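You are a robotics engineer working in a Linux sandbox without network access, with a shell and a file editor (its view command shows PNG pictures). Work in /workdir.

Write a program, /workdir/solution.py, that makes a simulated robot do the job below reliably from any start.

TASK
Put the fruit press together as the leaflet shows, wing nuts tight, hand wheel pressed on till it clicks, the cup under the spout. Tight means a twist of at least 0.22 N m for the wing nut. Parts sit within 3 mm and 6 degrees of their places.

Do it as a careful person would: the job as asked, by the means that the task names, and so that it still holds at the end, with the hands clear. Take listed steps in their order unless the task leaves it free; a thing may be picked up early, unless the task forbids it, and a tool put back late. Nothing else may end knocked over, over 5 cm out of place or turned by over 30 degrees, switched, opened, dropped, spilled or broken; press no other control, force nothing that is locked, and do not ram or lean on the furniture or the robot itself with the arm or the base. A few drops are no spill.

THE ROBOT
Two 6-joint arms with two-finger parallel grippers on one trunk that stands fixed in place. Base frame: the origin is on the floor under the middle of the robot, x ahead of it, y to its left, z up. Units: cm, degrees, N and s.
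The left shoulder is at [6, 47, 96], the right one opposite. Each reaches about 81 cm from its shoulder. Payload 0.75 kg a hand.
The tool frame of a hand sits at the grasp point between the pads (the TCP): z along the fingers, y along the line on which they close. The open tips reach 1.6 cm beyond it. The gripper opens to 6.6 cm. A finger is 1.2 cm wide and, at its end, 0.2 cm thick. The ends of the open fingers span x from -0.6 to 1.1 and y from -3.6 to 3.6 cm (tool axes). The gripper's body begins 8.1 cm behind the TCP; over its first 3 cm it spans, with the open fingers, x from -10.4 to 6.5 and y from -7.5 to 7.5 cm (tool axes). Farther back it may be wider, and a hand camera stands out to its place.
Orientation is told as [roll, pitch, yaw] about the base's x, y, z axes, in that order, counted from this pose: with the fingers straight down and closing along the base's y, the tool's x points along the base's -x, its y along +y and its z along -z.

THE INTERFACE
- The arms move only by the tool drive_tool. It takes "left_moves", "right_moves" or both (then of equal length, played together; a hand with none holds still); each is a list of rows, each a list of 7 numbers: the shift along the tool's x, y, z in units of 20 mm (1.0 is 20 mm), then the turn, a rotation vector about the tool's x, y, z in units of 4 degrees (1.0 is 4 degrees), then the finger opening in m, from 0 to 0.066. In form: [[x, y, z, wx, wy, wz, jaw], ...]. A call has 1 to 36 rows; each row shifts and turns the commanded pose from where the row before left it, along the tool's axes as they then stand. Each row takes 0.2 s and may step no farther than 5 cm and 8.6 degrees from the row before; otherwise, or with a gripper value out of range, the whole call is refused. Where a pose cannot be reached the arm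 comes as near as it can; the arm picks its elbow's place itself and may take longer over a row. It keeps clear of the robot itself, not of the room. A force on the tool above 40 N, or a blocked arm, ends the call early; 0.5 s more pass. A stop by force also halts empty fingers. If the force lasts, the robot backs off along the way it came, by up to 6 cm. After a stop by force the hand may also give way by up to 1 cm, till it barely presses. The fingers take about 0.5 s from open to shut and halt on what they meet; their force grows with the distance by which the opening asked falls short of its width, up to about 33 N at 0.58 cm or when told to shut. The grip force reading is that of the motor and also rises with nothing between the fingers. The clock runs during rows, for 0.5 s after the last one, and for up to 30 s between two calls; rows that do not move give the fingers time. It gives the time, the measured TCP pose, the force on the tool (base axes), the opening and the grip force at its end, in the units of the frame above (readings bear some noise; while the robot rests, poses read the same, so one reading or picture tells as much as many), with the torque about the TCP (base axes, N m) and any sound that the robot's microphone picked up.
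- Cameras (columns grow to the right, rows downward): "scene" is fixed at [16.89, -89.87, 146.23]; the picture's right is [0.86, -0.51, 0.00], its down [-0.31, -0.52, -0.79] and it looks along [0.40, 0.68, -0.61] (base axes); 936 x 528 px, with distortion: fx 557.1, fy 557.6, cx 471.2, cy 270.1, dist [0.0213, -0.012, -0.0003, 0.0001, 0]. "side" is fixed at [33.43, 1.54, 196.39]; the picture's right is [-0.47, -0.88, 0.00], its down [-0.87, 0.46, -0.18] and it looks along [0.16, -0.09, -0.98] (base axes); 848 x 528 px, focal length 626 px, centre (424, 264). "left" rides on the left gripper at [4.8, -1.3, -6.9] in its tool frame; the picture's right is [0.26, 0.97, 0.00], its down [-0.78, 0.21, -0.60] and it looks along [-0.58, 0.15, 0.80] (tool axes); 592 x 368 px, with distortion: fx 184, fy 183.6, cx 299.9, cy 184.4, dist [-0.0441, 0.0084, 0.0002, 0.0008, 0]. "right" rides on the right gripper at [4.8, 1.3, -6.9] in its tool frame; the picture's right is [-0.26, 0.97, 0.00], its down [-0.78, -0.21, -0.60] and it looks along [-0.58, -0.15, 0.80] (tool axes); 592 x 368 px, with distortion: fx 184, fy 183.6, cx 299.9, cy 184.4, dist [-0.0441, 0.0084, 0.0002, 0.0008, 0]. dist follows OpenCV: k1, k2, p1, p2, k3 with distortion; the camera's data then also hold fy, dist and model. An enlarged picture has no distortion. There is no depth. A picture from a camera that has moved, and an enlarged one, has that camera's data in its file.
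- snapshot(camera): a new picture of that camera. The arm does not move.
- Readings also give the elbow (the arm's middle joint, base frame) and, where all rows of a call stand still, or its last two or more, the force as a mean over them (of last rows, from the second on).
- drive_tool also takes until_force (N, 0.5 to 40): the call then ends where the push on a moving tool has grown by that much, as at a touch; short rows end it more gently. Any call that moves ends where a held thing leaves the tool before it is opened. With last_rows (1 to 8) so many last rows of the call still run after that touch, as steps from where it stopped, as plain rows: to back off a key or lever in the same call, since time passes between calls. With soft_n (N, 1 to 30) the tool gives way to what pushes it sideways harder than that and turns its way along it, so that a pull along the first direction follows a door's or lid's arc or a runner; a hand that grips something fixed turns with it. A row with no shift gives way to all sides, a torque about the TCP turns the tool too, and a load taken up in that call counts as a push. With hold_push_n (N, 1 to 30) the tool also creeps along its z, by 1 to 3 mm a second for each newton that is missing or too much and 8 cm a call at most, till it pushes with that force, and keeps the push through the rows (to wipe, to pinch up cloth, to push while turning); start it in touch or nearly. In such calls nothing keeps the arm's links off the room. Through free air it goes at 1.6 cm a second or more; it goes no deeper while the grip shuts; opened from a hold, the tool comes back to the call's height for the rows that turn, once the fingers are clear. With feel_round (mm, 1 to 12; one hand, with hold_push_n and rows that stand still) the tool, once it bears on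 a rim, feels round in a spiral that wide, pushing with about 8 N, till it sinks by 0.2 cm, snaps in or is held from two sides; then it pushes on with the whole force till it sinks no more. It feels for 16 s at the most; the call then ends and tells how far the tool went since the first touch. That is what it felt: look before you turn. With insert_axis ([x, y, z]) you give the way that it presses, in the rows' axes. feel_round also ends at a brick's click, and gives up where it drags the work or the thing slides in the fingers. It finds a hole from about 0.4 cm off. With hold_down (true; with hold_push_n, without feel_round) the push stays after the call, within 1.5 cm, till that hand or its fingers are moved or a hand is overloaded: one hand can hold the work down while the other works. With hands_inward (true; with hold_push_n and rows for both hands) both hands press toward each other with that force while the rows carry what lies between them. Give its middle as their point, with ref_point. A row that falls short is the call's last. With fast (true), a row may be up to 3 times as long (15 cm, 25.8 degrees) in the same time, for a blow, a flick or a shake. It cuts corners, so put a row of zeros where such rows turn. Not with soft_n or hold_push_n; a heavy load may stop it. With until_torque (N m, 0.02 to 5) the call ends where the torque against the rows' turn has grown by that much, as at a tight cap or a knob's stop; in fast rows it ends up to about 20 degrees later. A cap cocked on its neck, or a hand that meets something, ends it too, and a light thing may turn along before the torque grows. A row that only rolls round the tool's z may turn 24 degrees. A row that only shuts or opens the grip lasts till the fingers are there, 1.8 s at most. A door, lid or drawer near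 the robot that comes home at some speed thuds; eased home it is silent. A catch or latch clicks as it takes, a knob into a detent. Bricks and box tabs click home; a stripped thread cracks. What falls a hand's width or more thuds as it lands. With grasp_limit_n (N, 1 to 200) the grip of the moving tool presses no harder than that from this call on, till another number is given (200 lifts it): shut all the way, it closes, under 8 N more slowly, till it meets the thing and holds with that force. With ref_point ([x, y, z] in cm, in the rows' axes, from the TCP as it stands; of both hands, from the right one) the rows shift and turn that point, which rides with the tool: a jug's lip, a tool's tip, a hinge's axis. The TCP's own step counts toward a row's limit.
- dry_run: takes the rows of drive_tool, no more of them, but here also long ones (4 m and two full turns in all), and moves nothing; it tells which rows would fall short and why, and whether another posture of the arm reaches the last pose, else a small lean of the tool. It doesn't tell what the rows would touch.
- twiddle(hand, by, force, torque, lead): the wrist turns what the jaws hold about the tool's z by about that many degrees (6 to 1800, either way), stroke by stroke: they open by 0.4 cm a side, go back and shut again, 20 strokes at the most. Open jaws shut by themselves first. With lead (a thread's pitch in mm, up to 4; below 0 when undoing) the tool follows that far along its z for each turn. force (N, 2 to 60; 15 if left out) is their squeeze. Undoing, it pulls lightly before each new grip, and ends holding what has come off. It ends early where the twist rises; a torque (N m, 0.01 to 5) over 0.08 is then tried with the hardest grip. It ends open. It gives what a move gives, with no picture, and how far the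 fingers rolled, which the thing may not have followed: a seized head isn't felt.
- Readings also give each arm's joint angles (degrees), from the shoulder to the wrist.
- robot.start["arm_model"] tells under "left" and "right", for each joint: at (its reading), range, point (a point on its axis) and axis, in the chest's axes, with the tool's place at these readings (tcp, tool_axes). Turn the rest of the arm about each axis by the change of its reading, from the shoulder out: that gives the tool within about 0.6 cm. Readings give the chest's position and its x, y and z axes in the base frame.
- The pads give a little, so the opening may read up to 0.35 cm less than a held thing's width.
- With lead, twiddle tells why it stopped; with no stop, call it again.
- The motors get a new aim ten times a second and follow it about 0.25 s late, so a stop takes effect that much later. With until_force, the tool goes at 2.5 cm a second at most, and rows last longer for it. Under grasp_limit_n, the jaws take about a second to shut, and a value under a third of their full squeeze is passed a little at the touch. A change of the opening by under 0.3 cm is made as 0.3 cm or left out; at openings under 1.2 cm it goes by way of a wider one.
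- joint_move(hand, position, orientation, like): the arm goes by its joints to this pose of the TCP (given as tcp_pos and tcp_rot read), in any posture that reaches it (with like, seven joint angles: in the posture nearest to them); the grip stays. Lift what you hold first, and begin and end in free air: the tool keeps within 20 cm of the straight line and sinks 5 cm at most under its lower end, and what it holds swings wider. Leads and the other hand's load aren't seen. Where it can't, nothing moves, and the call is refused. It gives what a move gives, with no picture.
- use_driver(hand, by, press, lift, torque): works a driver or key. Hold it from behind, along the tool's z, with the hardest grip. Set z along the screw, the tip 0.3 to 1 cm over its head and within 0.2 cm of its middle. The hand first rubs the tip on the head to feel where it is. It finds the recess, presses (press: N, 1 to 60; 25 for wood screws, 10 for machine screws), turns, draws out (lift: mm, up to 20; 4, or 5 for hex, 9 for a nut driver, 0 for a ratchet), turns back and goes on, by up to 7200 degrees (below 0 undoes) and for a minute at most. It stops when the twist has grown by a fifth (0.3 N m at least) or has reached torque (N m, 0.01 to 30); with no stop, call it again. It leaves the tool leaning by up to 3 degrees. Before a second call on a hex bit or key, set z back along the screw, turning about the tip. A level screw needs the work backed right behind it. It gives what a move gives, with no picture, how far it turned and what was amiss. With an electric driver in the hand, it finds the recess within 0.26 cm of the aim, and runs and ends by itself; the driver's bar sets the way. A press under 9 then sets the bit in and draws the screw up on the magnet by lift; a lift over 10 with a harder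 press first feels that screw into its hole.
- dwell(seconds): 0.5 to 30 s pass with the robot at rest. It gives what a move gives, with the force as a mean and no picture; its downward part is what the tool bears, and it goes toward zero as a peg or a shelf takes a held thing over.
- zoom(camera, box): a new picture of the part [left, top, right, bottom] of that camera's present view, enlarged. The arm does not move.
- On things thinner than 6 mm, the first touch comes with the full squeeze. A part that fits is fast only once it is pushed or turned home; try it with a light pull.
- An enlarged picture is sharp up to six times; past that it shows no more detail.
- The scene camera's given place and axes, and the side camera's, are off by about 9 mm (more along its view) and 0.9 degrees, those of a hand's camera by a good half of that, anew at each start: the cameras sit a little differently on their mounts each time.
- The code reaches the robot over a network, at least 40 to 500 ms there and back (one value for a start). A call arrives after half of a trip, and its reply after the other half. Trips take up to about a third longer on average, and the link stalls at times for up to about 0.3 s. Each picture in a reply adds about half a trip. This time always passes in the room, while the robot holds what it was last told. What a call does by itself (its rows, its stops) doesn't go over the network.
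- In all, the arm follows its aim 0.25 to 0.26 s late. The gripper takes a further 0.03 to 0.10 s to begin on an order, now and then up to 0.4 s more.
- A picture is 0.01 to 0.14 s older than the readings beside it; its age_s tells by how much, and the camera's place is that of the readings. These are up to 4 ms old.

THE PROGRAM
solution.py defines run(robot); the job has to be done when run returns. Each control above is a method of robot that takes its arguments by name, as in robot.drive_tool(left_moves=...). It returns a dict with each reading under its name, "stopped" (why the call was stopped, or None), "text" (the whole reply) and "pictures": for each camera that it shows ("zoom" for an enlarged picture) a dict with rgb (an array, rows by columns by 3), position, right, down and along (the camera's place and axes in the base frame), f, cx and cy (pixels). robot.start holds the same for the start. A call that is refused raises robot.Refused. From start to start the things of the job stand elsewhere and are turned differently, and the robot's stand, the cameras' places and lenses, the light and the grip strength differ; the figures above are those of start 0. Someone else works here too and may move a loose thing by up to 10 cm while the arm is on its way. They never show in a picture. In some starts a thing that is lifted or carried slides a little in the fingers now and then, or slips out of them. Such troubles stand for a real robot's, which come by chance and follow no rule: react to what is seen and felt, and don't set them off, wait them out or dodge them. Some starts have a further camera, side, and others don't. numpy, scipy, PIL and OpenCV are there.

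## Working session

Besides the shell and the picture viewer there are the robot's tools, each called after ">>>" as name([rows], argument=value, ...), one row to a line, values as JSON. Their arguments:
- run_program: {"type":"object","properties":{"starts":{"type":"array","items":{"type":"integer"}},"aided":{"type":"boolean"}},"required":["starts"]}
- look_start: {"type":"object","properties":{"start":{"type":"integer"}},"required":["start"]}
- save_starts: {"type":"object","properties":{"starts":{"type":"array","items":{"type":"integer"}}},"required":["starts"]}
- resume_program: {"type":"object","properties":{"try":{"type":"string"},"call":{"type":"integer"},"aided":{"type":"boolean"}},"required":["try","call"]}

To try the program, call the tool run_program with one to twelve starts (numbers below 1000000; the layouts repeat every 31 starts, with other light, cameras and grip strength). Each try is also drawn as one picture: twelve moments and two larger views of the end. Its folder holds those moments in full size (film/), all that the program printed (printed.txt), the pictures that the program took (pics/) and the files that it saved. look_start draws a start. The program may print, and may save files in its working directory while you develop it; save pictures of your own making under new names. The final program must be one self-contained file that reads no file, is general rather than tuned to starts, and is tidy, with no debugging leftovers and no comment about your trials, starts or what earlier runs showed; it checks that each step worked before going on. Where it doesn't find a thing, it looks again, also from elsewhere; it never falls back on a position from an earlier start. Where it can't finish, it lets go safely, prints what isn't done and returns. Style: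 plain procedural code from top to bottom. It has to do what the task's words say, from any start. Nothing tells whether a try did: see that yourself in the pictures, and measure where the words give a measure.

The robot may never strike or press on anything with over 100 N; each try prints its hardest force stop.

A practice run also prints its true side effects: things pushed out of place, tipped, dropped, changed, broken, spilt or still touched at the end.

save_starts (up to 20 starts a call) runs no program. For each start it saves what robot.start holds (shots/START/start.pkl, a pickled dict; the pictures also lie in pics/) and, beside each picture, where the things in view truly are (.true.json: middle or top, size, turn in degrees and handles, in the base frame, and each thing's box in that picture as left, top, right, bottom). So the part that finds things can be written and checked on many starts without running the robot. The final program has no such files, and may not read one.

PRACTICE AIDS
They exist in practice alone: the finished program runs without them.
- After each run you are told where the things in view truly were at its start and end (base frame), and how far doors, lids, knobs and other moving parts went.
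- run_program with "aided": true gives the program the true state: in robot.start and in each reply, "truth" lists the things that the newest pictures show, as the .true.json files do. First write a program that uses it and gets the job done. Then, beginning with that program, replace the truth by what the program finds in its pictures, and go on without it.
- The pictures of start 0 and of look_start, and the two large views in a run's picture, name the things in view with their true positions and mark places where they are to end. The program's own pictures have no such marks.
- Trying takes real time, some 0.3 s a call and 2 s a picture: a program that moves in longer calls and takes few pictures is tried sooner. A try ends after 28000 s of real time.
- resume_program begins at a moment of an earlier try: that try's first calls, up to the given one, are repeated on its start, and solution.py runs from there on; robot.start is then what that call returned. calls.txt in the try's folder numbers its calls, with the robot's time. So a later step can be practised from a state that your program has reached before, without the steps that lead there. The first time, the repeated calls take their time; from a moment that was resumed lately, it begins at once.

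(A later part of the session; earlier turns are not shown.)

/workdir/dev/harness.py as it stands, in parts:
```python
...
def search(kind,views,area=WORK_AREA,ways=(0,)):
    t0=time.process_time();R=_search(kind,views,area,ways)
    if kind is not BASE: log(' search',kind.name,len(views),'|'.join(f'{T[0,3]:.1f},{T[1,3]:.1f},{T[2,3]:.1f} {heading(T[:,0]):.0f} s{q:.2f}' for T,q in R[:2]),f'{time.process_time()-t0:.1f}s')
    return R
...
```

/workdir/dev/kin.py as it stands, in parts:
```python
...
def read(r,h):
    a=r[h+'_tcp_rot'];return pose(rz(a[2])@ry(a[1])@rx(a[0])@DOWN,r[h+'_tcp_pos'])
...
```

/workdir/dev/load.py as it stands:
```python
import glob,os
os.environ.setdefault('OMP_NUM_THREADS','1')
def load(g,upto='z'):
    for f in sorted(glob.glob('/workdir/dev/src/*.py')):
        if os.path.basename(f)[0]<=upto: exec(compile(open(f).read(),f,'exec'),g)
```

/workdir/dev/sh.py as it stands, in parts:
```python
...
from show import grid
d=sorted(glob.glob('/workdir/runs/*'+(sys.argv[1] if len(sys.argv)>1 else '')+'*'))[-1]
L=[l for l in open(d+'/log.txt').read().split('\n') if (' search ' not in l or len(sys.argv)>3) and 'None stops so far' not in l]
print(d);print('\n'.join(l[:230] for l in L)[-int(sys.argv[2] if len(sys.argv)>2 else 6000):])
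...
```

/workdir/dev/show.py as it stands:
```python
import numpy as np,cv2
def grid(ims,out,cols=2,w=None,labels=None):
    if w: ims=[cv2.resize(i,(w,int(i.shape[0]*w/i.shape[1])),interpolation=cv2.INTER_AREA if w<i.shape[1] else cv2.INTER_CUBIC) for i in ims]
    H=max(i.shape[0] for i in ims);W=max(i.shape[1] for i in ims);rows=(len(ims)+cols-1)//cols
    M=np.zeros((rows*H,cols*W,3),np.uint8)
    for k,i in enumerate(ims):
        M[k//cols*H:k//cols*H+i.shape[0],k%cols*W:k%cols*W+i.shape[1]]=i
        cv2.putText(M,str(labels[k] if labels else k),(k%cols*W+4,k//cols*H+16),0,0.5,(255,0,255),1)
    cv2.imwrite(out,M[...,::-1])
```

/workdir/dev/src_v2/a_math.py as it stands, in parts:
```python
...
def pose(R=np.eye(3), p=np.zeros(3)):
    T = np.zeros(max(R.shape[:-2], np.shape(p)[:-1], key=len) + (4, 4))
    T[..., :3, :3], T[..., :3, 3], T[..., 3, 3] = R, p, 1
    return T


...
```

```bash
cd /workdir/dev; cat > lg.py <<'E'
# usage: lg.py run from to [maxchars]  : condensed log between call numbers
import sys,glob,re
d=sorted(glob.glob('/workdir/runs/*'+sys.argv[1]))[-1];a,b=(int(sys.argv[2]),int(sys.argv[3])) if len(sys.argv)>3 else (0,99999)
brief=len(sys.argv)<=3;out=[];last=None
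for l in open(d+'/log.txt').read().split('\n'):
    m=re.match(r'\[(\d+)\]',l)
    if not m: 
        if l.strip(): out.append(l[:200])
        continue
    if not a<=int(m[1])<=b or ' search ' in l and 'S' not in sys.argv: continue
    if brief and not re.search('SAY|MOVE|LOSE|LOCATE|TEXT|REFUSED|END|Trace|ASIDE',l): continue
    l=re.sub(r'\(the readings are.*|; the commanded pose.*| open [\d. ]+$|trying again: ','',l);l=re.sub(r'\[ +','[',re.sub(' +',' ',l))
    if l==last: continue
    last=l;out.append(l[:190])
print(d,*out,sep='\n')
E
cat > rd.sh <<'E'
#!/bin/bash
# usage: rd.sh run from to
d=$(ls -d /workdir/runs/*$1 | tail -1); awk -v a=$2 -v b=$3 '$1>=a && $1<=b' $d/readings.txt | tr -d ',' | cut -c1-190
E
chmod +x rd.sh; grep -h "CHECKPOINT 1 \|END" ../runs/048*/log.txt; python lg.py 048_start32 225 300
```

```text
[47] == CHECKPOINT 1 survey real 314 cpu 74 mem 329
[360] END real 958 cpu 119
[42] == CHECKPOINT 1 survey real 355 cpu 75 mem 331
[238] END real 1440 cpu 509
[49] == CHECKPOINT 1 survey real 349 cpu 75 mem 337
[660] END real 2391 cpu 584
[49] == CHECKPOINT 1 survey real 347 cpu 77 mem 340
[531] END real 1545 cpu 208
[53] == CHECKPOINT 1 survey real 379 cpu 81 mem 333
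[259] END real 984 cpu 111
[57] == CHECKPOINT 1 survey real 362 cpu 79 mem 338
[577] END real 2365 cpu 670
[45] == CHECKPOINT 1 survey real 349 cpu 75 mem 339
[1177] END real 3168 cpu 196
[42] == CHECKPOINT 1 survey real 346 cpu 75 mem 333
[568] END real 1786 cpu 197
/workdir/runs/048_start32
[228] peck True [-0.03 0.14 -0.66]
[229] lower [-0.09 0.1 0.31] [0.8, -1.0, 1.6]
[237] inspect stave [3.28 -4.53 5.49] lean 0.2 truth[53.3 0.5 84.1] est[53.46 0.54 83.99]
[237] == CHECKPOINT 7 install real 707 cpu 106 mem 329
[239] MOVE stave left 42^ cost 2.6 [42.94 43.13] direct idx 1
[250] held 0.88 [0.03 -0.05 0.05 -0.17 0.05 -0.05]
[263] misfit scene stave 120 q0.30 s1.2 [0. -0.04 0.01 -0.35 0.01 0.23]
[265] peck True [-0.08 0.12 -1.63]
[268] lower [-1.21 0.41 -1.56] [-6.0, 7.8, 22.3]
[273] misfit scene stave 120 q0.17 s1.5 [0.01 -0.05 0.04 -0.46 -0.08 0.17]
[273] second look
[284] peck False [-0.08 -0.12 -1.7 ]
[292] peck True [0.03 -0.12 -1.64]
[293] lower [-0.17 -0.07 -0.02] [-5.1, 4.3, 6.0]
[300] misfit left stave 168 q0.44 s1.7 [-0.02 -0.02 0.02 -0.04 -0. -0.55]
[300] inspect stave [-0.12 5.41 5.58] lean 0.4 truth[50. 10.6 84.1] est[50.08 10.51 84.08]
[300] == CHECKPOINT 8 install real 837 cpu 112 mem 329
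```

```bash
cd /workdir/dev; python lg.py 048_start32 301 346; ./rd.sh 048_start32 260 268;  ./rd.sh 048_start32 322 345
```

```text
/workdir/runs/048_start32
[302] MOVE stave left 42 cost 2.2 [41.33 -9.68] direct idx 0
[315] held 0.88 [0.13 0.03 0.06 0.03 -0.25 -0.08]
[328] misfit scene stave 115 q0.35 s2.1 [-0.05 0.01 0.02 0.05 -0.23 -0.07]
[330] peck True [-0.1 0.15 -1.6 ]
[331] lower [-0.26 0.09 0.01] [1.6, -3.1, 7.5]
[337] inspect stave [0.07 -5.8 5.74] lean 1.2 truth[50. -0.6 84.1] est[50.15 -0.73 84.24]
[337] SAY the stave sits askew
[339] MOVE stave left 42 cost 2.6 [50.23 -0.68] direct idx 0
[344] misfit left stave 161 q0.34 s2.0 [-0.08 0.13 -0.17 -0.09 0.45 0.52]
260 416.9 run_up<settle<thread_in<deliver<install l [49.44 10.21 90.17] [-1.5 42.4 176.1] F [-0.1 -0.3 2.0] [0.03 -0.02 0.03] 0.88 
261 417.9 rest<look_at_seat<thread_in<deliver<install l [49.48 10.36 90.2] [-2.0 42.5 176.0] F [-1.2 2.2 -1.5] [-0.06 0.01 -0.07] 0.88 
264 420.6 run_up<settle<thread_in<deliver<install l [49.31 10.32 89.83] [-2.1 42.4 175.7] F [0.3 0.0 2.9] [0.1 0.05 0.03] 0.88 
265 423.2 run_up<peck<thread_in<deliver<install l [49.36 10.22 89.21] [-1.4 43.0 176.5] F [-2.8 2.6 6.6] [0.14 0.07 0.07] 0.88 
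266 424.7 glide<lower<thread_in<deliver l [49.71 10.08 89.15] [-1.3 44.6 175.8] F [-6.2 3.8 15.2] [0.31 0.12 0.12] 0.88 
267 426.5 glide<lower<thread_in<deliver l [49.97 10.1 89.1] [-0.2 45.0 176.9] F [-2.8 4.3 19.1] [0.38 0.08 0.09] 0.88 
268 428.4 glide<lower<thread_in<deliver l [50.1 10.05 89.1] [-0.1 45.5 177.0] F [-6.0 7.8 22.3] [0.2 -0.04 0.02] 0.88 
323 513.1 glide<deliver<install<fill_pockets l [49.92 -0.9 91.55] [2.7 -44.3 -4.1] F [-4.9 9.0 0.0] [0.07 0.08 0.04] 0.88 
324 515.5 run_up<settle<thread_in<deliver<install l [50.02 -0.78 90.53] [2.6 -44.0 -3.5] F [1.4 -0.3 1.6] [0.05 0.05 0.03] 0.88 
325 517.8 run_up<settle<thread_in<deliver<install l [49.75 -0.83 90.58] [2.9 -44.0 -3.9] F [0.7 0.0 1.8] [0.06 0.1 0.02] 0.88 
326 518.8 rest<look_at_seat<thread_in<deliver<install l [49.73 -0.81 90.57] [3.0 -44.0 -3.9] F [2.6 -2.4 -0.9] [-0.02 0.0 -0.07] 0.88 
329 521.6 run_up<settle<thread_in<deliver<install l [49.64 -0.85 90.45] [2.8 -44.5 -3.5] F [0.8 0.9 1.6] [0.09 0.06 0.02] 0.88 
330 523.9 run_up<peck<thread_in<deliver<install l [49.66 -0.98 89.73] [2.7 -44.9 -3.7] F [1.8 0.2 2.6] [0.06 -0.06 0.06] 0.88 
331 525.5 glide<lower<thread_in<deliver l [49.78 -0.89 88.11] [2.3 -45.1 -3.4] F [1.6 -3.1 7.5] [0.09 0.31 0.03] 0.88 
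332 526.4 rest<let_go<deliver<install<fill_pockets l [49.77 -0.88 88.12] [2.4 -45.2 -3.5] F [0.7 -1.0 -0.8] [-0.07 0.01 -0.08] 0.88 
333 527.5 set_jaws<let_go<deliver<install<fill_pockets l [49.76 -0.84 88.12] [2.5 -45.1 -3.5] F [0.7 -0.7 -0.9] [-0.04 -0.04 -0.03] 2.38 
334 530.1 glide<run_back<let_go<deliver<install l [46.77 -0.62 91.41] [2.8 -45.3 -3.5] F [5.0 -9.1 -1.4] [-0.04 0.06 -0.08] 2.38 
335 531.1 rest<run_back<let_go<deliver<install l [46.7 -0.6 91.32] [2.7 -45.0 -3.2] F [-1.4 0.6 -0.7] [-0.03 -0.01 0.04] 2.38 
340 533.8 set_jaws<fetch<install<fill_pockets<run l [46.7 -0.63 91.34] [2.6 -45.0 -3.2] F [2.4 -4.9 1.1] [0.07 0.04 0.0] 2.38 
341 534.8 glide<travel<near<fetch<install l [46.62 -0.5 92.23] [2.4 -44.9 -2.7] F [-0.4 -0.8 -3.1] [-0.02 -0.04 -0.05] 2.38 
342 536.2 sweep<travel<near<fetch<install l [46.83 -0.58 92.38] [2.6 -43.5 -15.8] F [4.5 -8.1 -1.7] [0.03 -0.02 0.1] 2.38 
343 537.1 rest<near<fetch<install<fill_pockets l [46.82 -0.63 92.4] [2.4 -43.6 -15.8] F [-2.5 4.3 -2.1] [-0.06 -0.01 -0.01] 2.38 
345 539.1 glide<fetch<install<fill_pockets l [46.94 -0.45 90.72] [1.3 -43.1 -9.6] F [-4.9 6.6 0.4] [0.01 0.0 0.1] 2.38 
```

View /workdir/runs/048_start32/film.png

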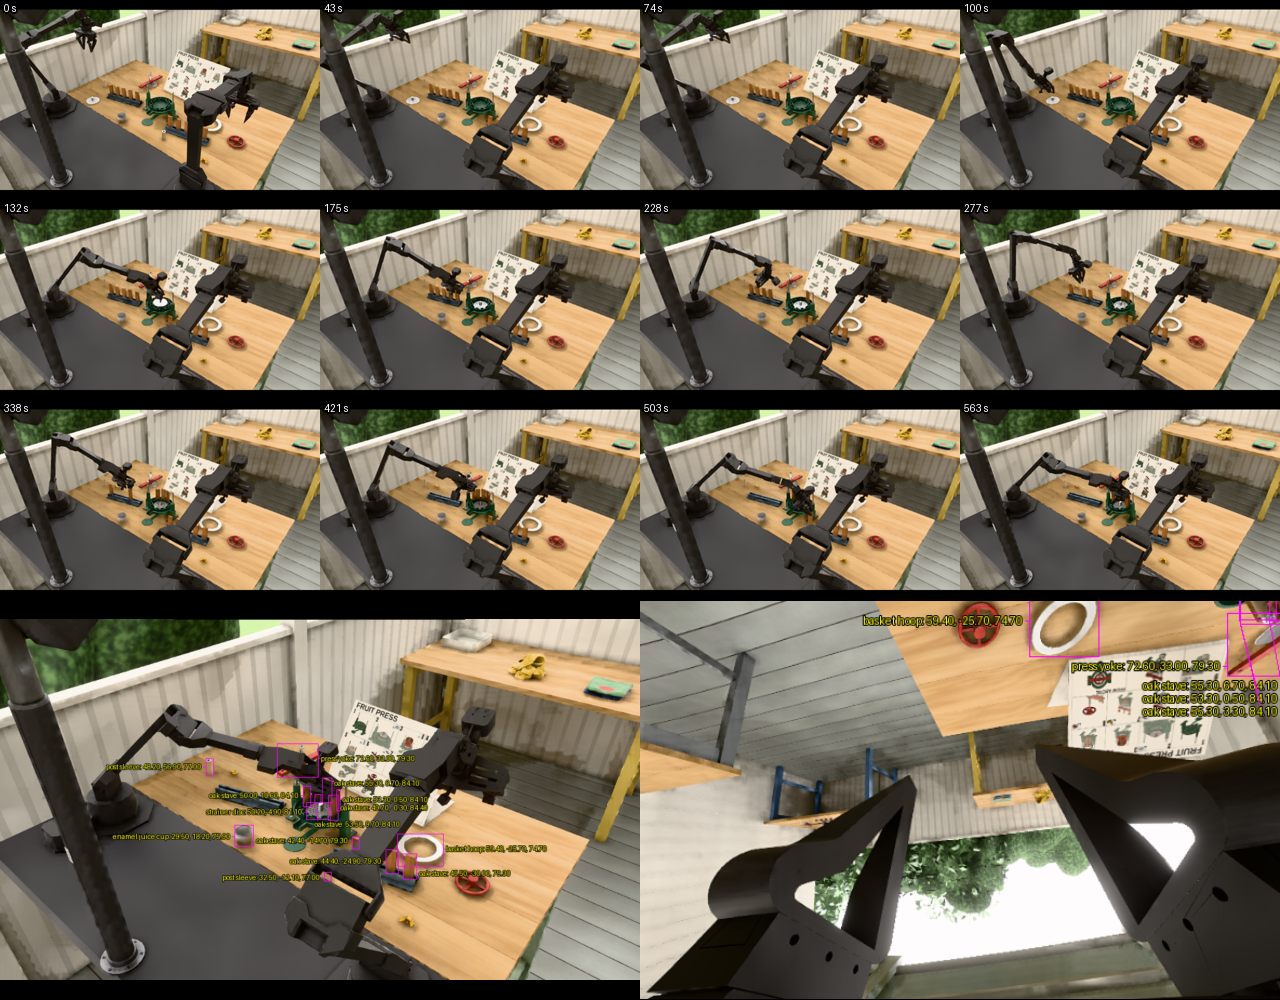

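```bash
cd /workdir/dev; python lg.py 048_start32 346 356;  ./rd.sh 048_start32 346 360; python lg.py 048_start33 | tail -22
```

```text
/workdir/runs/048_start32
[350] held 0.92 [0.07 -0.1 -0.05 0.17 -0.27 0.68]
[353] TEXT drive_tool stopped in row 5 (left hand): the force on the tool passed its limit at 40 N 
[353] SAY the arm met something on its way
[353] PUT ASIDE
[354] TEXT drive_tool stopped in row 5 (left hand): the force on the tool passed its limit at 40 N 
[354] SAY the arm met something on its way
[354] PUT ASIDE
[355] TEXT drive_tool stopped in row 5 (left hand): the force on the tool passed its limit at 40 N 
[355] SAY the arm met something on its way
[355] PUT ASIDE
[356] TEXT drive_tool stopped in row 4 (left hand): the force on the tool passed its limit at 40 N 
[356] SAY the arm met something on its way
[356] PUT ASIDE
346 541.4 run_up<settle<fetch<install<fill_pockets l [47.27 -0.55 90.24] [1.2 -42.9 -9.5] F [-4.8 6.2 0.5] [0.05 -0.04 0.09] 2.38 
348 542.9 glide<fetch<install<fill_pockets l [48.44 -0.68 89.1] [1.4 -42.9 -9.0] F [-5.6 7.5 0.4] [-0.03 -0.1 -0.06] 2.38 
349 545.3 run_up<settle<fetch<install<fill_pockets l [48.99 -0.94 88.48] [1.0 -42.6 -9.0] F [-3.7 8.1 1.4] [0.05 0.0 0.07] 2.38 
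350 546.5 set_jaws<fetch<install<fill_pockets<run l [49.12 -0.75 88.49] [0.9 -42.4 -8.3] F [0.2 -0.5 0.1] [-0.08 0.22 0.22] 0.92 
351 548.6 glide<fetch<install<fill_pockets l [48.61 -0.43 88.63] [1.9 -39.9 -8.0] F [5.0 -5.0 -20.8] [-0.46 -0.2 0.35] 0.95 
353 550.6 glide<travel<near<deliver<install l [48.59 -0.39 88.68] [0.7 -39.6 -6.2] F [4.3 -4.7 0.3] [-0.13 0.02 0.23] 0.95 stopped in row 5 (left hand): the force on the tool passed its limi
354 552.6 glide<travel<near<deliver<put_aside l [48.56 -0.36 88.7] [0.0 -39.5 -5.3] F [4.8 -3.9 -2.2] [-0.14 0.06 0.21] 0.95 stopped in row 5 (left hand): the force on the tool passed its li
355 554.4 glide<travel<near<deliver<put_aside l [48.54 -0.34 88.72] [-0.5 -39.3 -4.5] F [4.1 -3.6 -0.5] [-0.13 0.12 0.18] 0.92 stopped in row 5 (left hand): the force on the tool passed its 
356 556.1 glide<travel<near<deliver<put_aside l [48.5 -0.3 88.74] [-1.0 -39.2 -3.7] F [2.9 -4.0 -1.3] [-0.09 0.04 0.19] 0.92 stopped in row 4 (left hand): the force on the tool passed its li
357 558.0 glide<travel<near<deliver<put_aside l [48.5 -0.29 88.75] [-1.5 -39.0 -3.0] F [3.5 -3.2 -1.3] [-0.12 0.07 0.16] 0.92 stopped in row 5 (left hand): the force on the tool passed its l
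358 559.8 glide<travel<near<deliver<put_aside l [48.48 -0.27 88.78] [-1.8 -38.8 -2.6] F [3.6 -4.6 -2.2] [-0.08 0.1 0.14] 0.92 stopped in row 5 (left hand): the force on the tool passed its l
359 561.6 glide<travel<near<deliver<put_aside l [48.48 -0.26 88.79] [-2.2 -38.7 -2.1] F [4.1 -3.9 -0.8] [-0.04 0.15 0.11] 0.88 stopped in row 5 (left hand): the force on the tool passed its 
360 563.4 glide<travel<park<run<main l [48.49 -0.25 88.8] [-2.4 -38.6 -1.9] F [3.2 -3.5 -2.1] [-0.08 0.12 0.09] 0.88 stopped in row 5 (left hand): the force on the tool passed its limit at 4
/workdir/runs/048_start33
[44] MOVE strainer left 50 cost 2.8 [38.57 31.62] direct idx 28
[84] MOVE stave right 66w cost 3.8 [49.66 -46.92] direct idx 1
[119] MOVE stave right 82w cost 3.5 [49.57 -41.72] direct idx 1
[155] MOVE stave right 50w cost 10.1 [49.31 -26.12] direct idx 115
[189] MOVE stave right 24 cost 7.3 [49.4 -31.32] direct idx 66
[223] TEXT drive_tool stopped in row 8 (right hand): the force on the tool passed its limit at 40 N 
[223] SAY the arm met something on its way
[225] SAY no arm can bring the stave to its place
[227] SAY no arm can bring the stave to its place
[229] SAY no arm can bring the stave to its place
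[231] SAY no arm can bring the stave to its place
[233] SAY no arm can bring the stave to its place
[235] SAY no arm can bring the stave to its place
[235] SAY giving up: the stave could not be put in its place; not done: the staves, the hoop, the left sleeve, the right sleeve, the yoke, the left wing nut, the right wing nut, the hand whe
[238] END real 1440 cpu 509
```

```bash
cd /workdir/dev; python lg.py 048_start33 205 224;  ./rd.sh 048_start33 214 224; ls ../runs/048_start33/ck*; cat dbg.py t_plan.py | cut -c1-260
```

```text
/workdir/runs/048_start33
[219] peck True [-0.05 0.05 0.04]
[220] lower [-0.04 0.06 0.66] [4.6, 3.4, 4.2]
[223] TEXT drive_tool stopped in row 8 (right hand): the force on the tool passed its limit at 40 N 
[223] SAY the arm met something on its way
214 483.1 run_up<settle<thread_in<deliver<install r [58.02 -9.72 91.0] [0.2 -19.9 37.4] F [12.8 8.4 -0.6] [-0.08 0.05 -0.04] 0.88 
215 485.8 run_up<settle<thread_in<deliver<install r [58.06 -9.73 91.46] [-0.3 -20.0 37.5] F [10.1 8.0 -0.3] [-0.06 0.08 -0.03] 0.88 
216 488.5 run_up<settle<thread_in<deliver<install r [58.07 -9.81 91.1] [-0.1 -19.6 37.9] F [11.4 8.8 -0.1] [-0.07 0.08 -0.07] 0.88 
217 491.3 run_up<settle<thread_in<deliver<install r [58.02 -9.63 91.35] [0.0 -19.9 37.4] F [10.8 7.8 0.8] [-0.05 0.03 -0.07] 0.88 
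218 494.0 run_up<settle<thread_in<deliver<install r [58.14 -9.77 91.44] [0.1 -20.0 37.2] F [10.2 7.4 0.2] [-0.08 0.06 -0.08] 0.88 
219 496.7 run_up<peck<thread_in<deliver<install r [58.08 -9.8 89.69] [-0.3 -19.9 37.4] F [4.6 2.8 2.3] [-0.02 -0.02 -0.05] 0.88 
220 497.9 glide<lower<thread_in<deliver r [58.05 -9.82 89.07] [-0.3 -20.0 37.4] F [4.6 3.4 4.2] [-0.03 0.05 -0.02] 0.88 
221 499.2 rest<let_go<deliver<install<fill_pockets r [58.04 -9.86 89.12] [-0.3 -19.9 37.4] F [5.4 3.9 1.5] [0.0 0.16 0.03] 0.88 
222 500.7 set_jaws<let_go<deliver<install<fill_pockets r [58.06 -9.84 89.12] [-0.4 -20.0 37.5] F [6.3 3.0 1.2] [-0.08 0.04 -0.02] 2.38 
223 503.2 glide<run_back<let_go<deliver<install r [57.48 -10.19 90.22] [-0.5 -20.0 38.2] F [1.5 2.0 -0.2] [-0.01 0.02 0.01] 2.38 stopped in row 8 (right hand): the force on the tool passed i
../runs/048_start33/ck_117.pkl
../runs/048_start33/ck_152.pkl
../runs/048_start33/ck_187.pkl
../runs/048_start33/ck_42.pkl
../runs/048_start33/ck_82.pkl
from load import load
load(globals())
import pickle,time,os,sys
from show import grid
np.set_printoptions(precision=2,suppress=True,linewidth=200)
_mv=make_view
def make_view(camera,picture):
    v=_mv(camera,picture);v.rgb=picture['rgb'];return v
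def draw(v,things,scale=1,crop=None):
    im=v.rgb.copy() if scale==1 else cv2.resize(v.rgb,None,fx=scale,fy=scale,interpolation=cv2.INTER_CUBIC)
    for t in things:
        P,D=visible_marks(t,v.camera,v.lens,v.stance,2000)
        uv=project(v.lens,apply(inverse(place(v.camera,v.stance)),P))
        for u in (uv+0.5)*scale-0.5: cv2.circle(im,(int(u[0]*16),int(u[1]*16)),8,(255,0,255),-1,cv2.LINE_AA,4)
    return im
def survey_views(s,run='015'):
    o,t=pickle.load(open(f'/workdir/runs/{run}_start{s}/survey.pkl','rb'))
    set_up(Record(start=pickle.load(open(f'/workdir/shots/{s}/start.pkl','rb'))))
    V=[]
    for c,r,p in o:
        for a in world.arms: a.q,a.opening=read_joints(a,r),r[a.name+'_finger_gap']
        V.append(make_view(next(k for k in world.cameras if k.name==c),p))
    return V,t
def gname(g): return f"{round(np.degrees(np.arccos(np.clip(-g.T[2,2],-1,1))))}{'w' if g.width>2.7 else ''}{'^' if g.T[2,0]>0.01 else ''}"
NAMES=['fing','palm','mount','lens','fore']
def why(thing,where,arm,label=''):
    out=[]
    for g in where.grips or thing.kind.grips:
        tools,Q,c=reaches(where,arm,g)
        if not np.isfinite(c.min()): continue
        s=stance_at(thing,where,arm,g)
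        if s.cost<np.inf: out.append(f'{gname(g)}={s.cost:.1f}');continue
        k=c.argmin();oth=[t for t in world.things if t is not thing];sh=arm_shapes(arm,Q[k],g.width+LEAST_SPARE)[:5]
        O=list(zip([t.kind.name for t in oth]+['table','wall','trunk','self'],shapes_of(oth)+room()+[(thing.kind,where.places[k])]))
        d,n=min((clearance([a],scenery([o]),2)-(0.5 if i else 0),NAMES[i]+'/'+on) for i,a in enumerate(sh) for on,o in O)
        out.append(f'{gname(g)}:{n}{d:.1f}')
    import builtins;builtins.print(label,arm.name,' '.join(out))
def things(kind): return [t for t in world.things if t.kind is kind]
from dbg import *
L={**pickle.load(open('/workdir/dev/lay_a.pkl','rb')),**pickle.load(open('/workdir/dev/lay_b.pkl','rb'))}
K={k.name:k for k in (BASE,LEAFLET,RACK,STAVE,STRAINER,HOOP,SLEEVE,YOKE,NUT,WHEEL,CUP)}
def setup(s):
    set_up(Record(start=pickle.load(open(f'/workdir/shots/{s}/start.pkl','rb'))))
    B=[T for n,T in L[s] if n=='base'][0]
    for n,T in L[s]:
        if n=='leaflet': T=at(B[0,3]+21,B[1,3],74)
        if n=='base': T=at(*(np.round(B[:2,3]/5)*5),74)
        world.things.append(new_thing(K[n],T,STANDING))
        if n=='base': world.base=world.things[-1]
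    for a in world.arms: a.q=PARK.copy()
def install(kind,seat_for):
    out=[];t0=time.process_time()
    for i in range(4):
        target=seat_for()
        try: m=next_move(loose(kind),target)
        except Setback: out.append('NONE');m=Record(thing=loose(kind)[0],arm=None);reseat(m.thing,target.homes[0],STANDING);break
        out.append(f'{m.arm.name[0]}{gname(m.grip)}:{m.cost:.0f}');reseat(m.thing,goal_of(m,home=True),STANDING)
        if m.put.spot is target: break
    m.thing.seated=True;dt=time.process_time()-t0
    if len(out)>1 or out[0]=='NONE' or m.cost>10 or dt>15: print(kind.name[:3],'+'.join(out),f'({dt:.0f}s)'*(dt>15),end=' ',flush=True)
    return m
def tighten(arm,nut,side): print(f'sw{np.ptp(swing_range(arm,side)):.0f}' if arm else '',end=' ')
import dbg;dbg.install=install;dbg.tighten=tighten
if __name__=='__main__':
  for s in map(int,sys.argv[1:]):
    setup(s);t0=time.process_time();print(s,place(world.base)[:2,3],end=' ')
    for n,f in STEPS: f()
    print(round(time.process_time()-t0),'s',flush=True)
```

```bash
cd /workdir/dev; python lg.py 048_start34 | sed -n '2,60p' | grep -v "no arm"; python lg.py 048_start42 | grep -B1 -A1 "SAY\|TEXT"; grep -h "stopped" ../runs/048_start{34,41,48}/readings.txt | tr -d , | cut -c1-220
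```

```text
[51] MOVE strainer left 42 cost 1.4 [36.93 45.56] direct idx 29
[89] MOVE stave right 33w cost 2.6 [46.49 -24.66] direct idx 1
[127] MOVE stave right 24^ cost 4.5 [46.51 -29.86] direct idx 0
[146] SAY the stave sits badly in the fingers
[146] PUT ASIDE
[161] MOVE stave right 24^ cost 4.5 [46.54 -35.06] direct idx 0
[205] MOVE stave right 33w cost 8.2 [34.95 -36. ] direct idx 13
[242] MOVE stave right 12 cost 3.0 [46.56 -40.26] direct idx 0
[283] MOVE stave right 42 cost 2.2 [40.91 13.14] direct idx 1
[324] MOVE stave right 42^ cost 2.6 [46.58 -45.46] direct idx 0
[359] MOVE stave right 74 cost 5.0 [41.07 18.34] direct idx 1
[401] MOVE stave left 42^ cost 3.0 [41.23 23.54] direct idx 0
[403] TEXT drive_tool None right hand out of reach, approached as far as the arm can: row 6 (row 6: the arm can't take that pose from this posture; short by 1.7 cm and 1.0 degrees)
[403] SAY the arm took another posture
[405] MOVE stave left 42^ cost 3.0 [41.23 23.54] direct idx 0
[446] MOVE stave left 24^ cost 6.3 [41.56 33.93] direct idx 114
[457] TEXT drive_tool stopped in row 9 (left hand): the force on the tool passed its limit at 40 N 
[457] SAY the arm met something on its way
[459] MOVE stave left 24^ cost 6.2 [41.4 28.74] direct idx 114
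[472] TEXT drive_tool stopped in row 8 (left hand): the force on the tool passed its limit at 40 N 
[472] SAY the arm met something on its way
[474] MOVE stave left 24^ cost 6.2 [41.47 28.53] direct idx 114
[517] REFUSED drive_tool row 1 steps farther than a row can; nothing moved
[517] SAY the robot refused a move
[517] PUT ASIDE
[532] MOVE stave left 24^ cost 6.1 [46.96 44. ] direct idx 114
[576] REFUSED drive_tool row 1 steps farther than a row can; nothing moved
[576] SAY the robot refused a move
[576] PUT ASIDE
[591] MOVE stave left 24^ cost 6.1 [46.96 44. ] direct idx 114
[634] MOVE stave left 33 cost 2.6 [41.52 32.51] direct idx 0
[641] LOSE stave [41.54 32.48 74.84]
[641] SAY the stave is not where it was
[649] LOCATE stave True [38.65 18.14 74.5 ]
[659] SAY giving up: the stave could not be put in its place; not done: the staves, the hoop, the left sleeve, the right sleeve, the yoke, the left wing nut, the right wing nut, the hand whe
[660] END real 2391 cpu 584
[205] MOVE stave right 12^ cost 4.5 [33.9 -23.76] direct idx 6
[241] SAY the stave sits askew
[243] MOVE stave right 24^ cost 5.9 [50.26 -1.78] direct idx 0
--
[898] MOVE nut right 90w cost 3.7 [25.41 -28.5 ] direct idx 0
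[976] TEXT drive_tool stopped in row 5 (right hand): the held thing left the tool
[976] SAY the arm met something on its way
[1045] TEXT drive_tool stopped in row 1 (right hand): the held thing left the tool
[1045] SAY the arm met something on its way
[1092] MOVE wheel right 24 cost 2.5 [26.32 -7.76] direct idx 3
[1130] TEXT drive_tool None heard: snap
[1139] MOVE cup left 24w cost 4.7 [36.34 9.04] direct idx 27
457 885.7 run_up<settle<fetch<install<fill_pockets l [42.58 30.57 84.97] [8.1 23.0 -92.5] F [-1.7 -0.1 4.0] [0.02 0.03 0.01] 2.38 stopped in row 9 (left hand): the force on the tool passed its limit at 40 N (the readings
472 912.9 run_up<settle<fetch<install<fill_pockets l [42.11 26.43 85.26] [8.2 21.5 -89.6] F [0.0 0.4 5.1] [-0.06 0.09 -0.01] 2.38 stopped in row 8 (left hand): the force on the tool passed its limit at 40 N (the readings
306 616.5 glide<travel<watch<inspect l [41.22 38.33 79.92] [-0.8 -77.9 -15.6] F [0.4 -1.5 2.4] [0.0 0.7 0.07] 4.28 stopped in row 3 (left hand): the force on the tool passed its limit at 44 N (the readings are from after
498 1018.8 glide<fetch<install<fill_pockets l [58.01 42.55 87.2] [1.9 -66.3 -25.0] F [0.6 0.2 1.3] [0.01 0.09 0.0] 0.0 stopped in row 8 (left hand): the held thing left the tool; the commanded pose is now the measured on
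568 1153.9 glide<travel<near<deliver<put_aside l [61.32 8.26 88.91] [-0.1 -66.6 18.6] F [4.3 -2.8 -0.9] [0.14 0.1 -0.02] 2.72 stopped in row 6 (left hand): the force on the tool passed its limit at 40 N (the readings are
```

```bash
cd /workdir/dev; ./rd.sh 048_start34 452 457; python lg.py 048_start34 128 146 | tail -5; python lg.py 048_start34 480 517 | tail -14;  ./rd.sh 048_start34 508 517
```

```text
452 875.3 glide<fetch<install<fill_pockets l [41.83 30.48 86.09] [4.2 23.0 -90.9] F [-0.4 0.3 3.0] [0.03 0.11 0.01] 2.38 
453 877.9 run_up<settle<fetch<install<fill_pockets l [41.88 30.75 85.38] [4.1 23.3 -91.0] F [0.6 -0.4 1.9] [0.03 0.07 0.01] 2.38 
455 880.1 glide<fetch<install<fill_pockets l [42.07 30.39 84.87] [6.6 23.6 -92.4] F [1.9 -2.3 18.3] [0.32 0.39 0.05] 2.38 
456 882.7 run_up<settle<fetch<install<fill_pockets l [42.35 30.39 84.85] [8.0 23.2 -92.8] F [-0.3 -0.2 25.6] [0.39 0.46 0.02] 2.35 
457 885.7 run_up<settle<fetch<install<fill_pockets l [42.58 30.57 84.97] [8.1 23.0 -92.5] F [-1.7 -0.1 4.0] [0.02 0.03 0.01] 2.38 stopped in row 9 (left hand): the force on the tool passed i
/workdir/runs/048_start34
[138] held 0.89 [-0.02 -0.14 -0.14 0.2 -0.09 0.05]
[146] SAY the stave sits badly in the fingers
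[146] PUT ASIDE
/workdir/runs/048_start34
[480] misfit left stave 142 q0.14 s1.3 [0.14 0.01 0.08 -0.46 -0.22 -0.13]
[486] held 0.89 [0.01 -0.03 0. 0.12 -0.09 -0. ]
[499] misfit scene stave 166 q0.35 s1.7 [0.02 0.01 -0.02 -0.04 -0.01 0.22]
[499] misfit side stave 119 q0.28 s1.8 [0.02 -0.01 0.01 0.09 -0.02 0.26]
[499] misfit scene stave 155 q0.17 s2.7 [0.02 0.04 -0.18 0.47 0.02 -0.17]
[499] misfit side stave 124 q0.42 s3.8 [0.01 -0.16 0.1 -1.49 0.24 0.57]
[506] peck False [0.1 0.09 -1.1 ]
[512] misfit scene stave 163 q0.16 s1.6 [0.01 -0. -0.1 -0.01 0.05 0.03]
[512] second look
[517] REFUSED drive_tool row 1 steps farther than a row can; nothing moved
[517] SAY the robot refused a move
[517] PUT ASIDE
508 982.7 run_up<settle<thread_in<deliver<install l [44.16 -3.37 90.77] [-10.1 23.4 71.2] F [0.7 -0.7 1.5] [0.07 0.08 -0.03] 0.89 
509 983.9 rest<look_at_seat<thread_in<deliver<install l [44.01 -3.28 90.93] [-9.6 23.1 71.1] F [-5.9 7.0 -2.2] [-0.08 -0.05 0.02] 0.89 
513 989.3 sweep<travel<watch<second_look r [45.99 -14.4 96.28] [40.3 14.0 5.2] F [-5.5 -2.9 -0.6] [-0.03 -0.12 0.03] 2.38 
514 990.5 rest<watch<second_look<thread_in<deliver r [46.04 -14.4 96.29] [40.2 14.0 5.3] F [-4.5 -2.1 -1.9] [0.05 0.01 -0.04] 2.38 
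515 991.7 rest<look_at_seat<second_look<thread_in<deliver l [44.05 -3.3 91.06] [-9.6 23.2 71.1] F [-2.7 2.5 -1.4] [-0.12 -0.09 -0.02] 0.89 
517 995.8 sweep<travel<park<second_look r [32.69 -46.91 117.72] [0.3 -40.6 -0.1] F [2.5 1.8 3.2] [0.11 0.09 -0.06] 2.38 
```

```bash
cd /workdir/dev; cat > bad.py <<'E'
# usage: bad.py run from to [cols w]
import sys,glob,cv2,os
from show import grid
d=sorted(glob.glob('/workdir/runs/*'+sys.argv[1]))[-1];a,b=int(sys.argv[2]),int(sys.argv[3])
sub=os.environ.get('D','bad')
F=sorted([f for f in glob.glob(d+f'/{sub}/*.jpg') if a<=int(os.path.basename(f).split('_')[0].split('.')[0])<=b],key=lambda f:int(os.path.basename(f).split('_')[0].split('.')[0]))
if os.environ.get('K'): F=[f for f in F if os.environ['K'] in os.path.basename(f)]
F=F[:12];print(*[os.path.basename(f) for f in F])
grid([cv2.imread(f)[...,::-1] for f in F],'/workdir/pics/tmp.jpg',cols=int(sys.argv[4]) if len(sys.argv)>4 else 3,w=int(sys.argv[5]) if len(sys.argv)>5 else 500,labels=[os.path.basename(f)[:-4] for f in F])
E
python bad.py 048_start34 440 516; python lg.py 048_start34 440 479;./rd.sh 048_start34 483 487
```

```text
454_left_stave.jpg 469_left_stave.jpg 480_left_stave.jpg 498_scene_stave.jpg 499_side_stave.jpg 511_scene_stave.jpg
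/workdir/runs/048_start34
[444] inspect stave [-3.33 -4.44 5.49] lean 0.1 truth[46.7 -9.5 84.1] est[47.14 -9.36 84. ]
[444] == CHECKPOINT 11 install real 1323 cpu 152 mem 337
[446] MOVE stave left 24^ cost 6.3 [41.56 33.93] direct idx 114
[454] misfit left stave 142 q0.43 s3.3 [-0.02 -0.25 -0.08 -0.97 0.06 -0.22]
[457] TEXT drive_tool stopped in row 9 (left hand): the force on the tool passed its limit at 40 N 
[457] SAY the arm met something on its way
[459] MOVE stave left 24^ cost 6.2 [41.4 28.74] direct idx 114
[469] misfit left stave 142 q0.25 s2.6 [-0.01 -0.2 -0.03 -1.49 -0.05 0.32]
[472] TEXT drive_tool stopped in row 8 (left hand): the force on the tool passed its limit at 40 N 
[472] SAY the arm met something on its way
[474] MOVE stave left 24^ cost 6.2 [41.47 28.53] direct idx 114
484 932.7 glide<fetch<install<fill_pockets l [40.51 27.11 83.6] [3.2 22.9 -89.4] F [-0.2 -1.1 1.8] [0.03 0.09 0.0] 2.38 
485 935.3 run_up<settle<fetch<install<fill_pockets l [40.52 27.5 82.83] [2.9 22.8 -89.7] F [-0.2 -0.5 1.7] [0.07 0.1 0.03] 2.38 
486 936.7 set_jaws<fetch<install<fill_pockets<run l [40.52 27.54 82.82] [3.0 22.9 -89.5] F [-0.4 0.8 0.0] [-0.13 -0.09 0.02] 0.89 
487 939.1 glide<fetch<install<fill_pockets l [40.33 27.63 86.08] [2.7 23.1 -89.4] F [-0.5 -0.8 -3.6] [-0.02 -0.08 0.03] 0.89 
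```

View /workdir/pics/tmp.jpg

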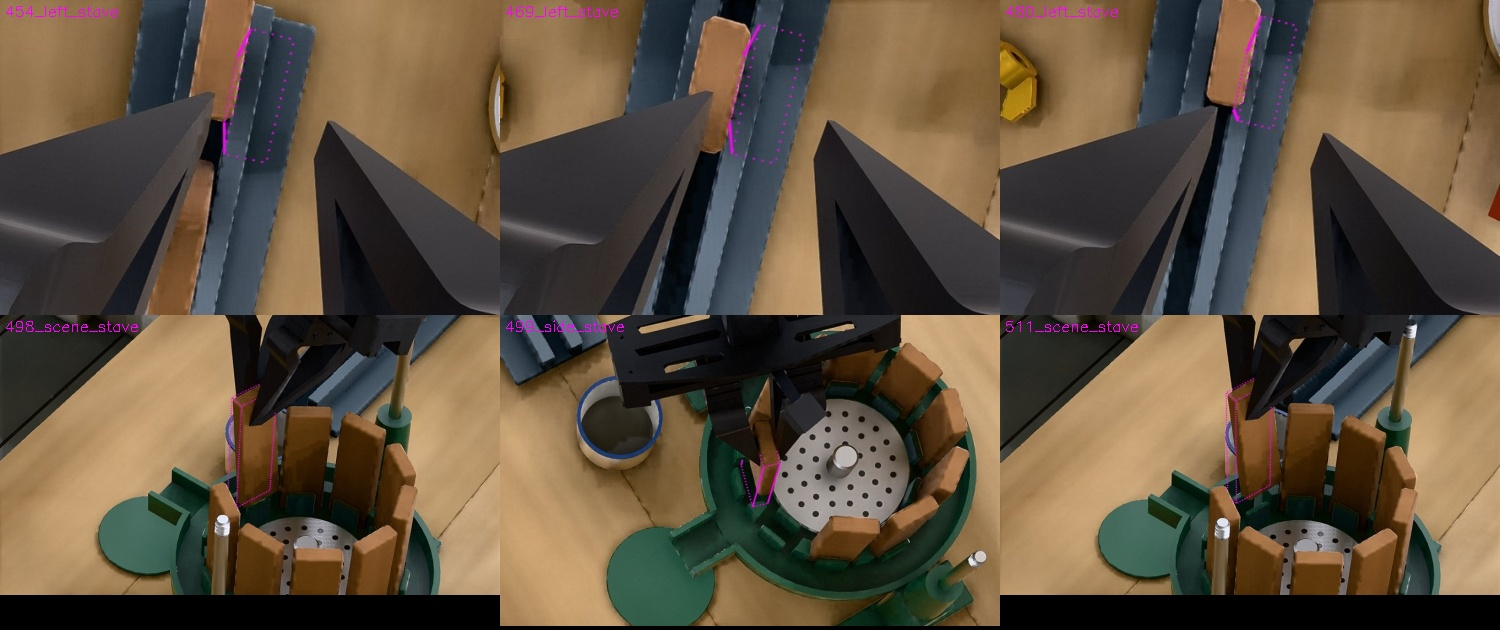

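```bash
cd /workdir/dev; python lg.py 048_start37 | sed -n '2,60p'; python lg.py 048_start38 | sed -n '2,9p'; python lg.py 048_start38 150 259 | grep -v "SAY\|ASIDE"| tail -22
```

```text
[51] MOVE strainer left 0 cost 4.9 [41.85 32.95] relay [40.89 10. ] idx 26
[57] LOSE strainer [41.85 32.94 74.03]
[57] SAY the strainer is not where it was
[64] LOCATE strainer True [43.51 27.94 74.01]
[64] MOVE strainer left 0 cost 4.9 [43.51 27.94] relay [40.88 10. ] idx 26
[93] MOVE strainer right 33 cost 0.9 [40.95 10. ] direct idx 1
[128] MOVE stave right 66w cost 3.7 [58.27 -44.48] direct idx 1
[166] MOVE stave right 74w cost 3.5 [58.22 -39.28] direct idx 1
[168] TEXT drive_tool None right hand out of reach, approached as far as the arm can: row 18 (row 18: the arm can't take that pose from this posture; short by 2.2 cm and 4.0 degrees)
[168] SAY the arm took another posture
[170] MOVE stave right 74w cost 3.5 [58.22 -39.28] direct idx 1
[225] MOVE stave right 58w cost 14.0 [58.17 -34.08] direct idx 115
[296] SAY the stave did not go in
[296] PUT ASIDE
[311] MOVE stave right 58w cost 13.7 [46.64 -20. ] direct idx 115
[324] LOSE stave [47.36 -19.35 73.89]
[324] SAY the fingers missed the stave
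[330] LOCATE stave True [63.12 -5.01 74.5 ]
[330] MOVE stave right 58w cost 14.4 [58.32 -49.68] direct idx 115
[406] SAY the stave did not go in
[406] PUT ASIDE
[422] MOVE stave right 58w cost 13.8 [46.63 -20. ] direct idx 115
[436] LOSE stave [46.87 -19.63 74.04]
[436] SAY the fingers missed the stave
[441] LOCATE stave True [56.47 -35.42 75.39]
[441] MOVE stave right 58w cost 14.4 [58.12 -28.88] direct idx 115
[458] TEXT drive_tool None right hand out of reach, approached as far as the arm can: row 13 (row 13: the arm can't take that pose from this posture; short by 0.5 cm and 1.0 degrees)
[458] SAY the arm took another posture
[458] PUT ASIDE
[473] MOVE stave right 58w cost 13.8 [46.63 -20. ] direct idx 115
[486] LOSE stave [46.67 -20.04 74.05]
[486] SAY the fingers missed the stave
[496] LOCATE stave True [40.83 -11.61 74.5 ]
[496] MOVE stave left 0 cost 18.9 [54.19 17.5 ] relay [40.62 2. ] idx 1
[526] MOVE stave right 58w cost 14.4 [40.85 2.11] direct idx 115
[529] TEXT drive_tool None right hand out of reach, approached as far as the arm can: row 13 (row 13: the arm can't take that pose from this posture; short by 3.9 cm and 6.0 degrees)
[529] SAY the arm took another posture
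[529] SAY giving up: the stave could not be put in its place; not done: the staves, the hoop, the left sleeve, the right sleeve, the yoke, the left wing nut, the right wing nut, the hand whe
[531] END real 1545 cpu 208
[55] MOVE strainer left 50 cost 2.8 [49.5 54.47] direct idx 28
[122] MOVE stave left 74w cost 8.2 [59.93 48.77] direct idx 19
[178] MOVE stave left 74w cost 10.4 [60.1 43.57] direct idx 13
[257] SAY the stave did not go in
[257] PUT ASIDE
[257] SAY there is no place to put down the stave
[257] PUT ASIDE
[257] SAY there is no place to put down the stave
[168] lower [-0.24 -0.06 -0.29] [-6.0, 4.5, 7.5]
[176] inspect stave [5.33 -1.78 5.56] lean 0.9 truth[70.3 3.3 84.1] est[70.44 3.18 84.07]
[176] == CHECKPOINT 4 install real 725 cpu 101 mem 333
[178] MOVE stave left 74w cost 10.4 [60.1 43.57] direct idx 13
[189] held 2.74 [0.07 -0. -0.05 -0.29 -0.02 0.02]
[210] peck False [-0.06 0.07 -1.81]
[217] second look
[231] peck False [0.03 -0.05 -1.88]
[237] misfit left stave 105 q0.12 s0.4 [-0.04 0.01 0. 0.15 0.42 -0.05]
[237] misfit scene stave 77 q0.43 s1.7 [0.05 0.08 0.01 -0.03 1.19 0.19]
[237] misfit side stave 139 q0.19 s3.4 [0.25 -0.27 0.1 -1.2 -2.71 -0.09]
[237] misfit left stave 105 q0.26 s4.2 [1.51 -0.59 0.13 -1.88 -1.42 -0.95]
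[237] misfit scene stave 77 q0.46 s1.2 [0.27 -0.06 0.3 0.56 2.81 -0.17]
[237] misfit side stave 139 q0.35 s3.2 [0.71 -0.35 -0.51 -0.35 4.93 0.97]
[243] peck False [0.02 0.12 -1.91]
[250] misfit left stave 105 q0.31 s3.5 [1.38 -0.52 0.17 -1.84 -2.49 -0.17]
[250] misfit side stave 145 q0.40 s2.8 [0.18 -0.23 -0.67 0.9 1.67 -1.22]
[250] misfit left stave 105 q0.34 s5.0 [0.66 -0.58 0.23 0.36 6.75 -4.13]
[250] misfit scene stave 85 q0.43 s1.3 [0.08 -0.03 0.51 0.06 0.11 -0.55]
[250] misfit side stave 145 q0.38 s3.4 [-0.23 -0.48 -0.82 -2.72 7.73 -2.24]
[256] peck False [0.15 -0.04 -2.07]
[259] END real 984 cpu 111
```

```bash
cd /workdir/dev; ./rd.sh 048_start38 198 210 | cut -c1-150;  ./rd.sh 048_start38 225 231| cut -c1-150; cat > pk.py <<'E'
# usage: pk.py run from to [cols w] : pictures taken between calls
import sys,glob,cv2,os
from show import grid
d=sorted(glob.glob('/workdir/runs/*'+sys.argv[1]))[-1];a,b=int(sys.argv[2]),int(sys.argv[3])
moves={int(l.split()[0]) for l in open(d+'/readings.txt')}
P=sorted(f for f in glob.glob(d+'/pics/*.png') if not os.path.basename(f).startswith('000'))
P.sort(key=lambda f:int(os.path.basename(f).split('_')[0]))
calls=[n for n in range(1,max(moves)+9) if n not in moves]
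S=[(n,f) for n,f in zip(calls,P) if a<=n<=b][:12];print(len(P),len(calls),[(n,os.path.basename(f)) for n,f in S])
grid([cv2.imread(f)[...,::-1] for n,f in S],'/workdir/pics/tmp.jpg',cols=int(sys.argv[4]) if len(sys.argv)>4 else 3,w=int(sys.argv[5]) if len(sys.argv)>5 else 500,labels=[n for n,f in S])
E
python pk.py 048_start38 200 237; ls ../runs/048_start38/pics | grep png | sed -n '1,20p' | tr '\n' ' '
```

```text
198 450.4 run_up<settle<thread_in<deliver<install l [69.97 7.62 90.52] [-16.8 -75.2 5.8] F [-6.2 4.7 2.1] [-0.03 0.04 -0.09] 2.74 
199 453.2 run_up<settle<thread_in<deliver<install l [69.84 7.39 90.73] [-17.1 -74.8 5.6] F [-5.3 5.2 3.5] [-0.01 0.05 -0.06] 2.74 
200 454.6 rest<look_at_seat<thread_in<deliver<install l [69.82 7.35 90.74] [-17.2 -74.8 5.7] F [1.8 -1.5 -0.5] [0.05 0.04 0.07] 2.74 
204 459.8 run_up<settle<thread_in<deliver<install l [69.8 7.58 90.73] [-16.0 -74.9 4.8] F [1.4 -1.0 1.9] [-0.02 0.06 -0.06] 2.74 
205 462.5 run_up<settle<thread_in<deliver<install l [69.9 7.7 90.68] [-14.4 -74.8 3.3] F [1.1 -0.9 1.4] [-0.02 0.05 -0.06] 2.74 
206 465.3 run_up<peck<thread_in<deliver<install l [69.94 7.65 90.07] [-16.6 -74.8 5.4] F [-4.3 3.0 3.5] [0.06 0.05 0.03] 2.74 
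207 468.1 run_up<peck<thread_in<deliver<install l [69.84 7.64 90.05] [-16.1 -74.7 4.8] F [-3.7 3.0 2.6] [0.06 0.03 0.01] 2.74 
208 470.8 run_up<peck<thread_in<deliver<install l [69.77 7.64 90.02] [-15.6 -74.8 4.5] F [-8.2 6.1 5.7] [0.06 0.22 -0.17] 2.71 
209 473.7 run_up<peck<thread_in<deliver<install l [69.84 7.67 90.02] [-15.6 -74.6 4.2] F [-7.9 5.5 5.7] [0.08 0.19 -0.1] 2.71 
210 476.5 run_up<peck<thread_in<deliver<install l [69.93 7.67 90.15] [-17.1 -74.7 6.0] F [-0.9 0.9 1.9] [0.07 0.06 0.03] 2.71 
225 507.8 run_up<settle<thread_in<deliver<install l [69.75 7.54 90.49] [-12.0 -73.5 0.4] F [-1.8 1.4 2.1] [0.0 0.02 -0.04] 2.67 
226 510.5 run_up<settle<thread_in<deliver<install l [69.82 7.59 90.95] [-14.4 -73.2 2.8] F [-0.5 0.2 2.4] [0.04 0.0 0.03] 2.67 
227 513.3 run_up<peck<thread_in<deliver<install l [69.95 7.55 90.28] [-12.2 -73.7 0.6] F [-5.2 5.2 3.5] [0.02 0.0 -0.06] 2.67 
228 516.1 run_up<peck<thread_in<deliver<install l [69.85 7.54 90.3] [-13.2 -73.7 1.7] F [-3.9 3.8 3.2] [0.05 -0.03 0.03] 2.67 
229 519.0 run_up<peck<thread_in<deliver<install l [69.78 7.38 90.38] [-13.4 -73.6 1.7] F [-6.2 5.7 5.0] [0.01 0.06 0.0] 0.89 
230 521.7 run_up<peck<thread_in<deliver<install l [69.68 7.3 90.39] [-12.9 -73.8 1.0] F [-6.8 5.1 5.7] [0.0 0.08 -0.06] 0.89 
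231 524.5 run_up<peck<thread_in<deliver<install l [69.72 7.57 90.37] [-13.3 -73.7 1.8] F [-4.1 4.6 4.5] [0.01 0.07 -0.05] 0.89 
90 98 [(201, '237_zoom.png'), (202, '238_zoom.png'), (203, '239_zoom.png'), (215, '252_zoom.png'), (216, '253_zoom.png'), (217, '254_zoom.png'), (221, '258_zoom.png'), (235, '274_zoom.png'), (236, '275_zoom.png'), (237, '276_zoom.png')]
000_left.png 000_right.png 000_scene.png 000_side.png 006_scene.png 007_side.png 009_left.png 012_left.png 014_left.png 017_left.png 020_right.png 023_right.png 025_right.png 028_right.png 031_zoom.png 033_zoom.png 034_zoom.png 035_zoom.png 037_zoom.png 038_zoom.png 
```

```bash
cd /workdir/dev; ls ../runs/048_start38/pics | grep png | tail -32 | tr '\n' ' '; python - <<'E'
from show import grid
import cv2,glob
F=[glob.glob(f'/workdir/runs/048_start38/pics/{n}_*.png')[0] for n in (237,238,239,252,253,254,258,274,275)]
grid([cv2.imread(f)[...,::-1] for f in F],'/workdir/pics/tmp.jpg',cols=3,w=560)
E
```

```text
165_zoom.png 171_zoom.png 177_zoom.png 178_zoom.png 179_zoom.png 191_zoom.png 192_zoom.png 193_zoom.png 197_zoom.png 207_zoom.png 208_zoom.png 209_zoom.png 210_zoom.png 211_scene.png 212_side.png 216_zoom.png 220_zoom.png 226_zoom.png 231_zoom.png 237_zoom.png 238_zoom.png 239_zoom.png 252_zoom.png 253_zoom.png 254_zoom.png 258_zoom.png 274_zoom.png 275_zoom.png 276_zoom.png 288_zoom.png 289_zoom.png 290_zoom.png 
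```

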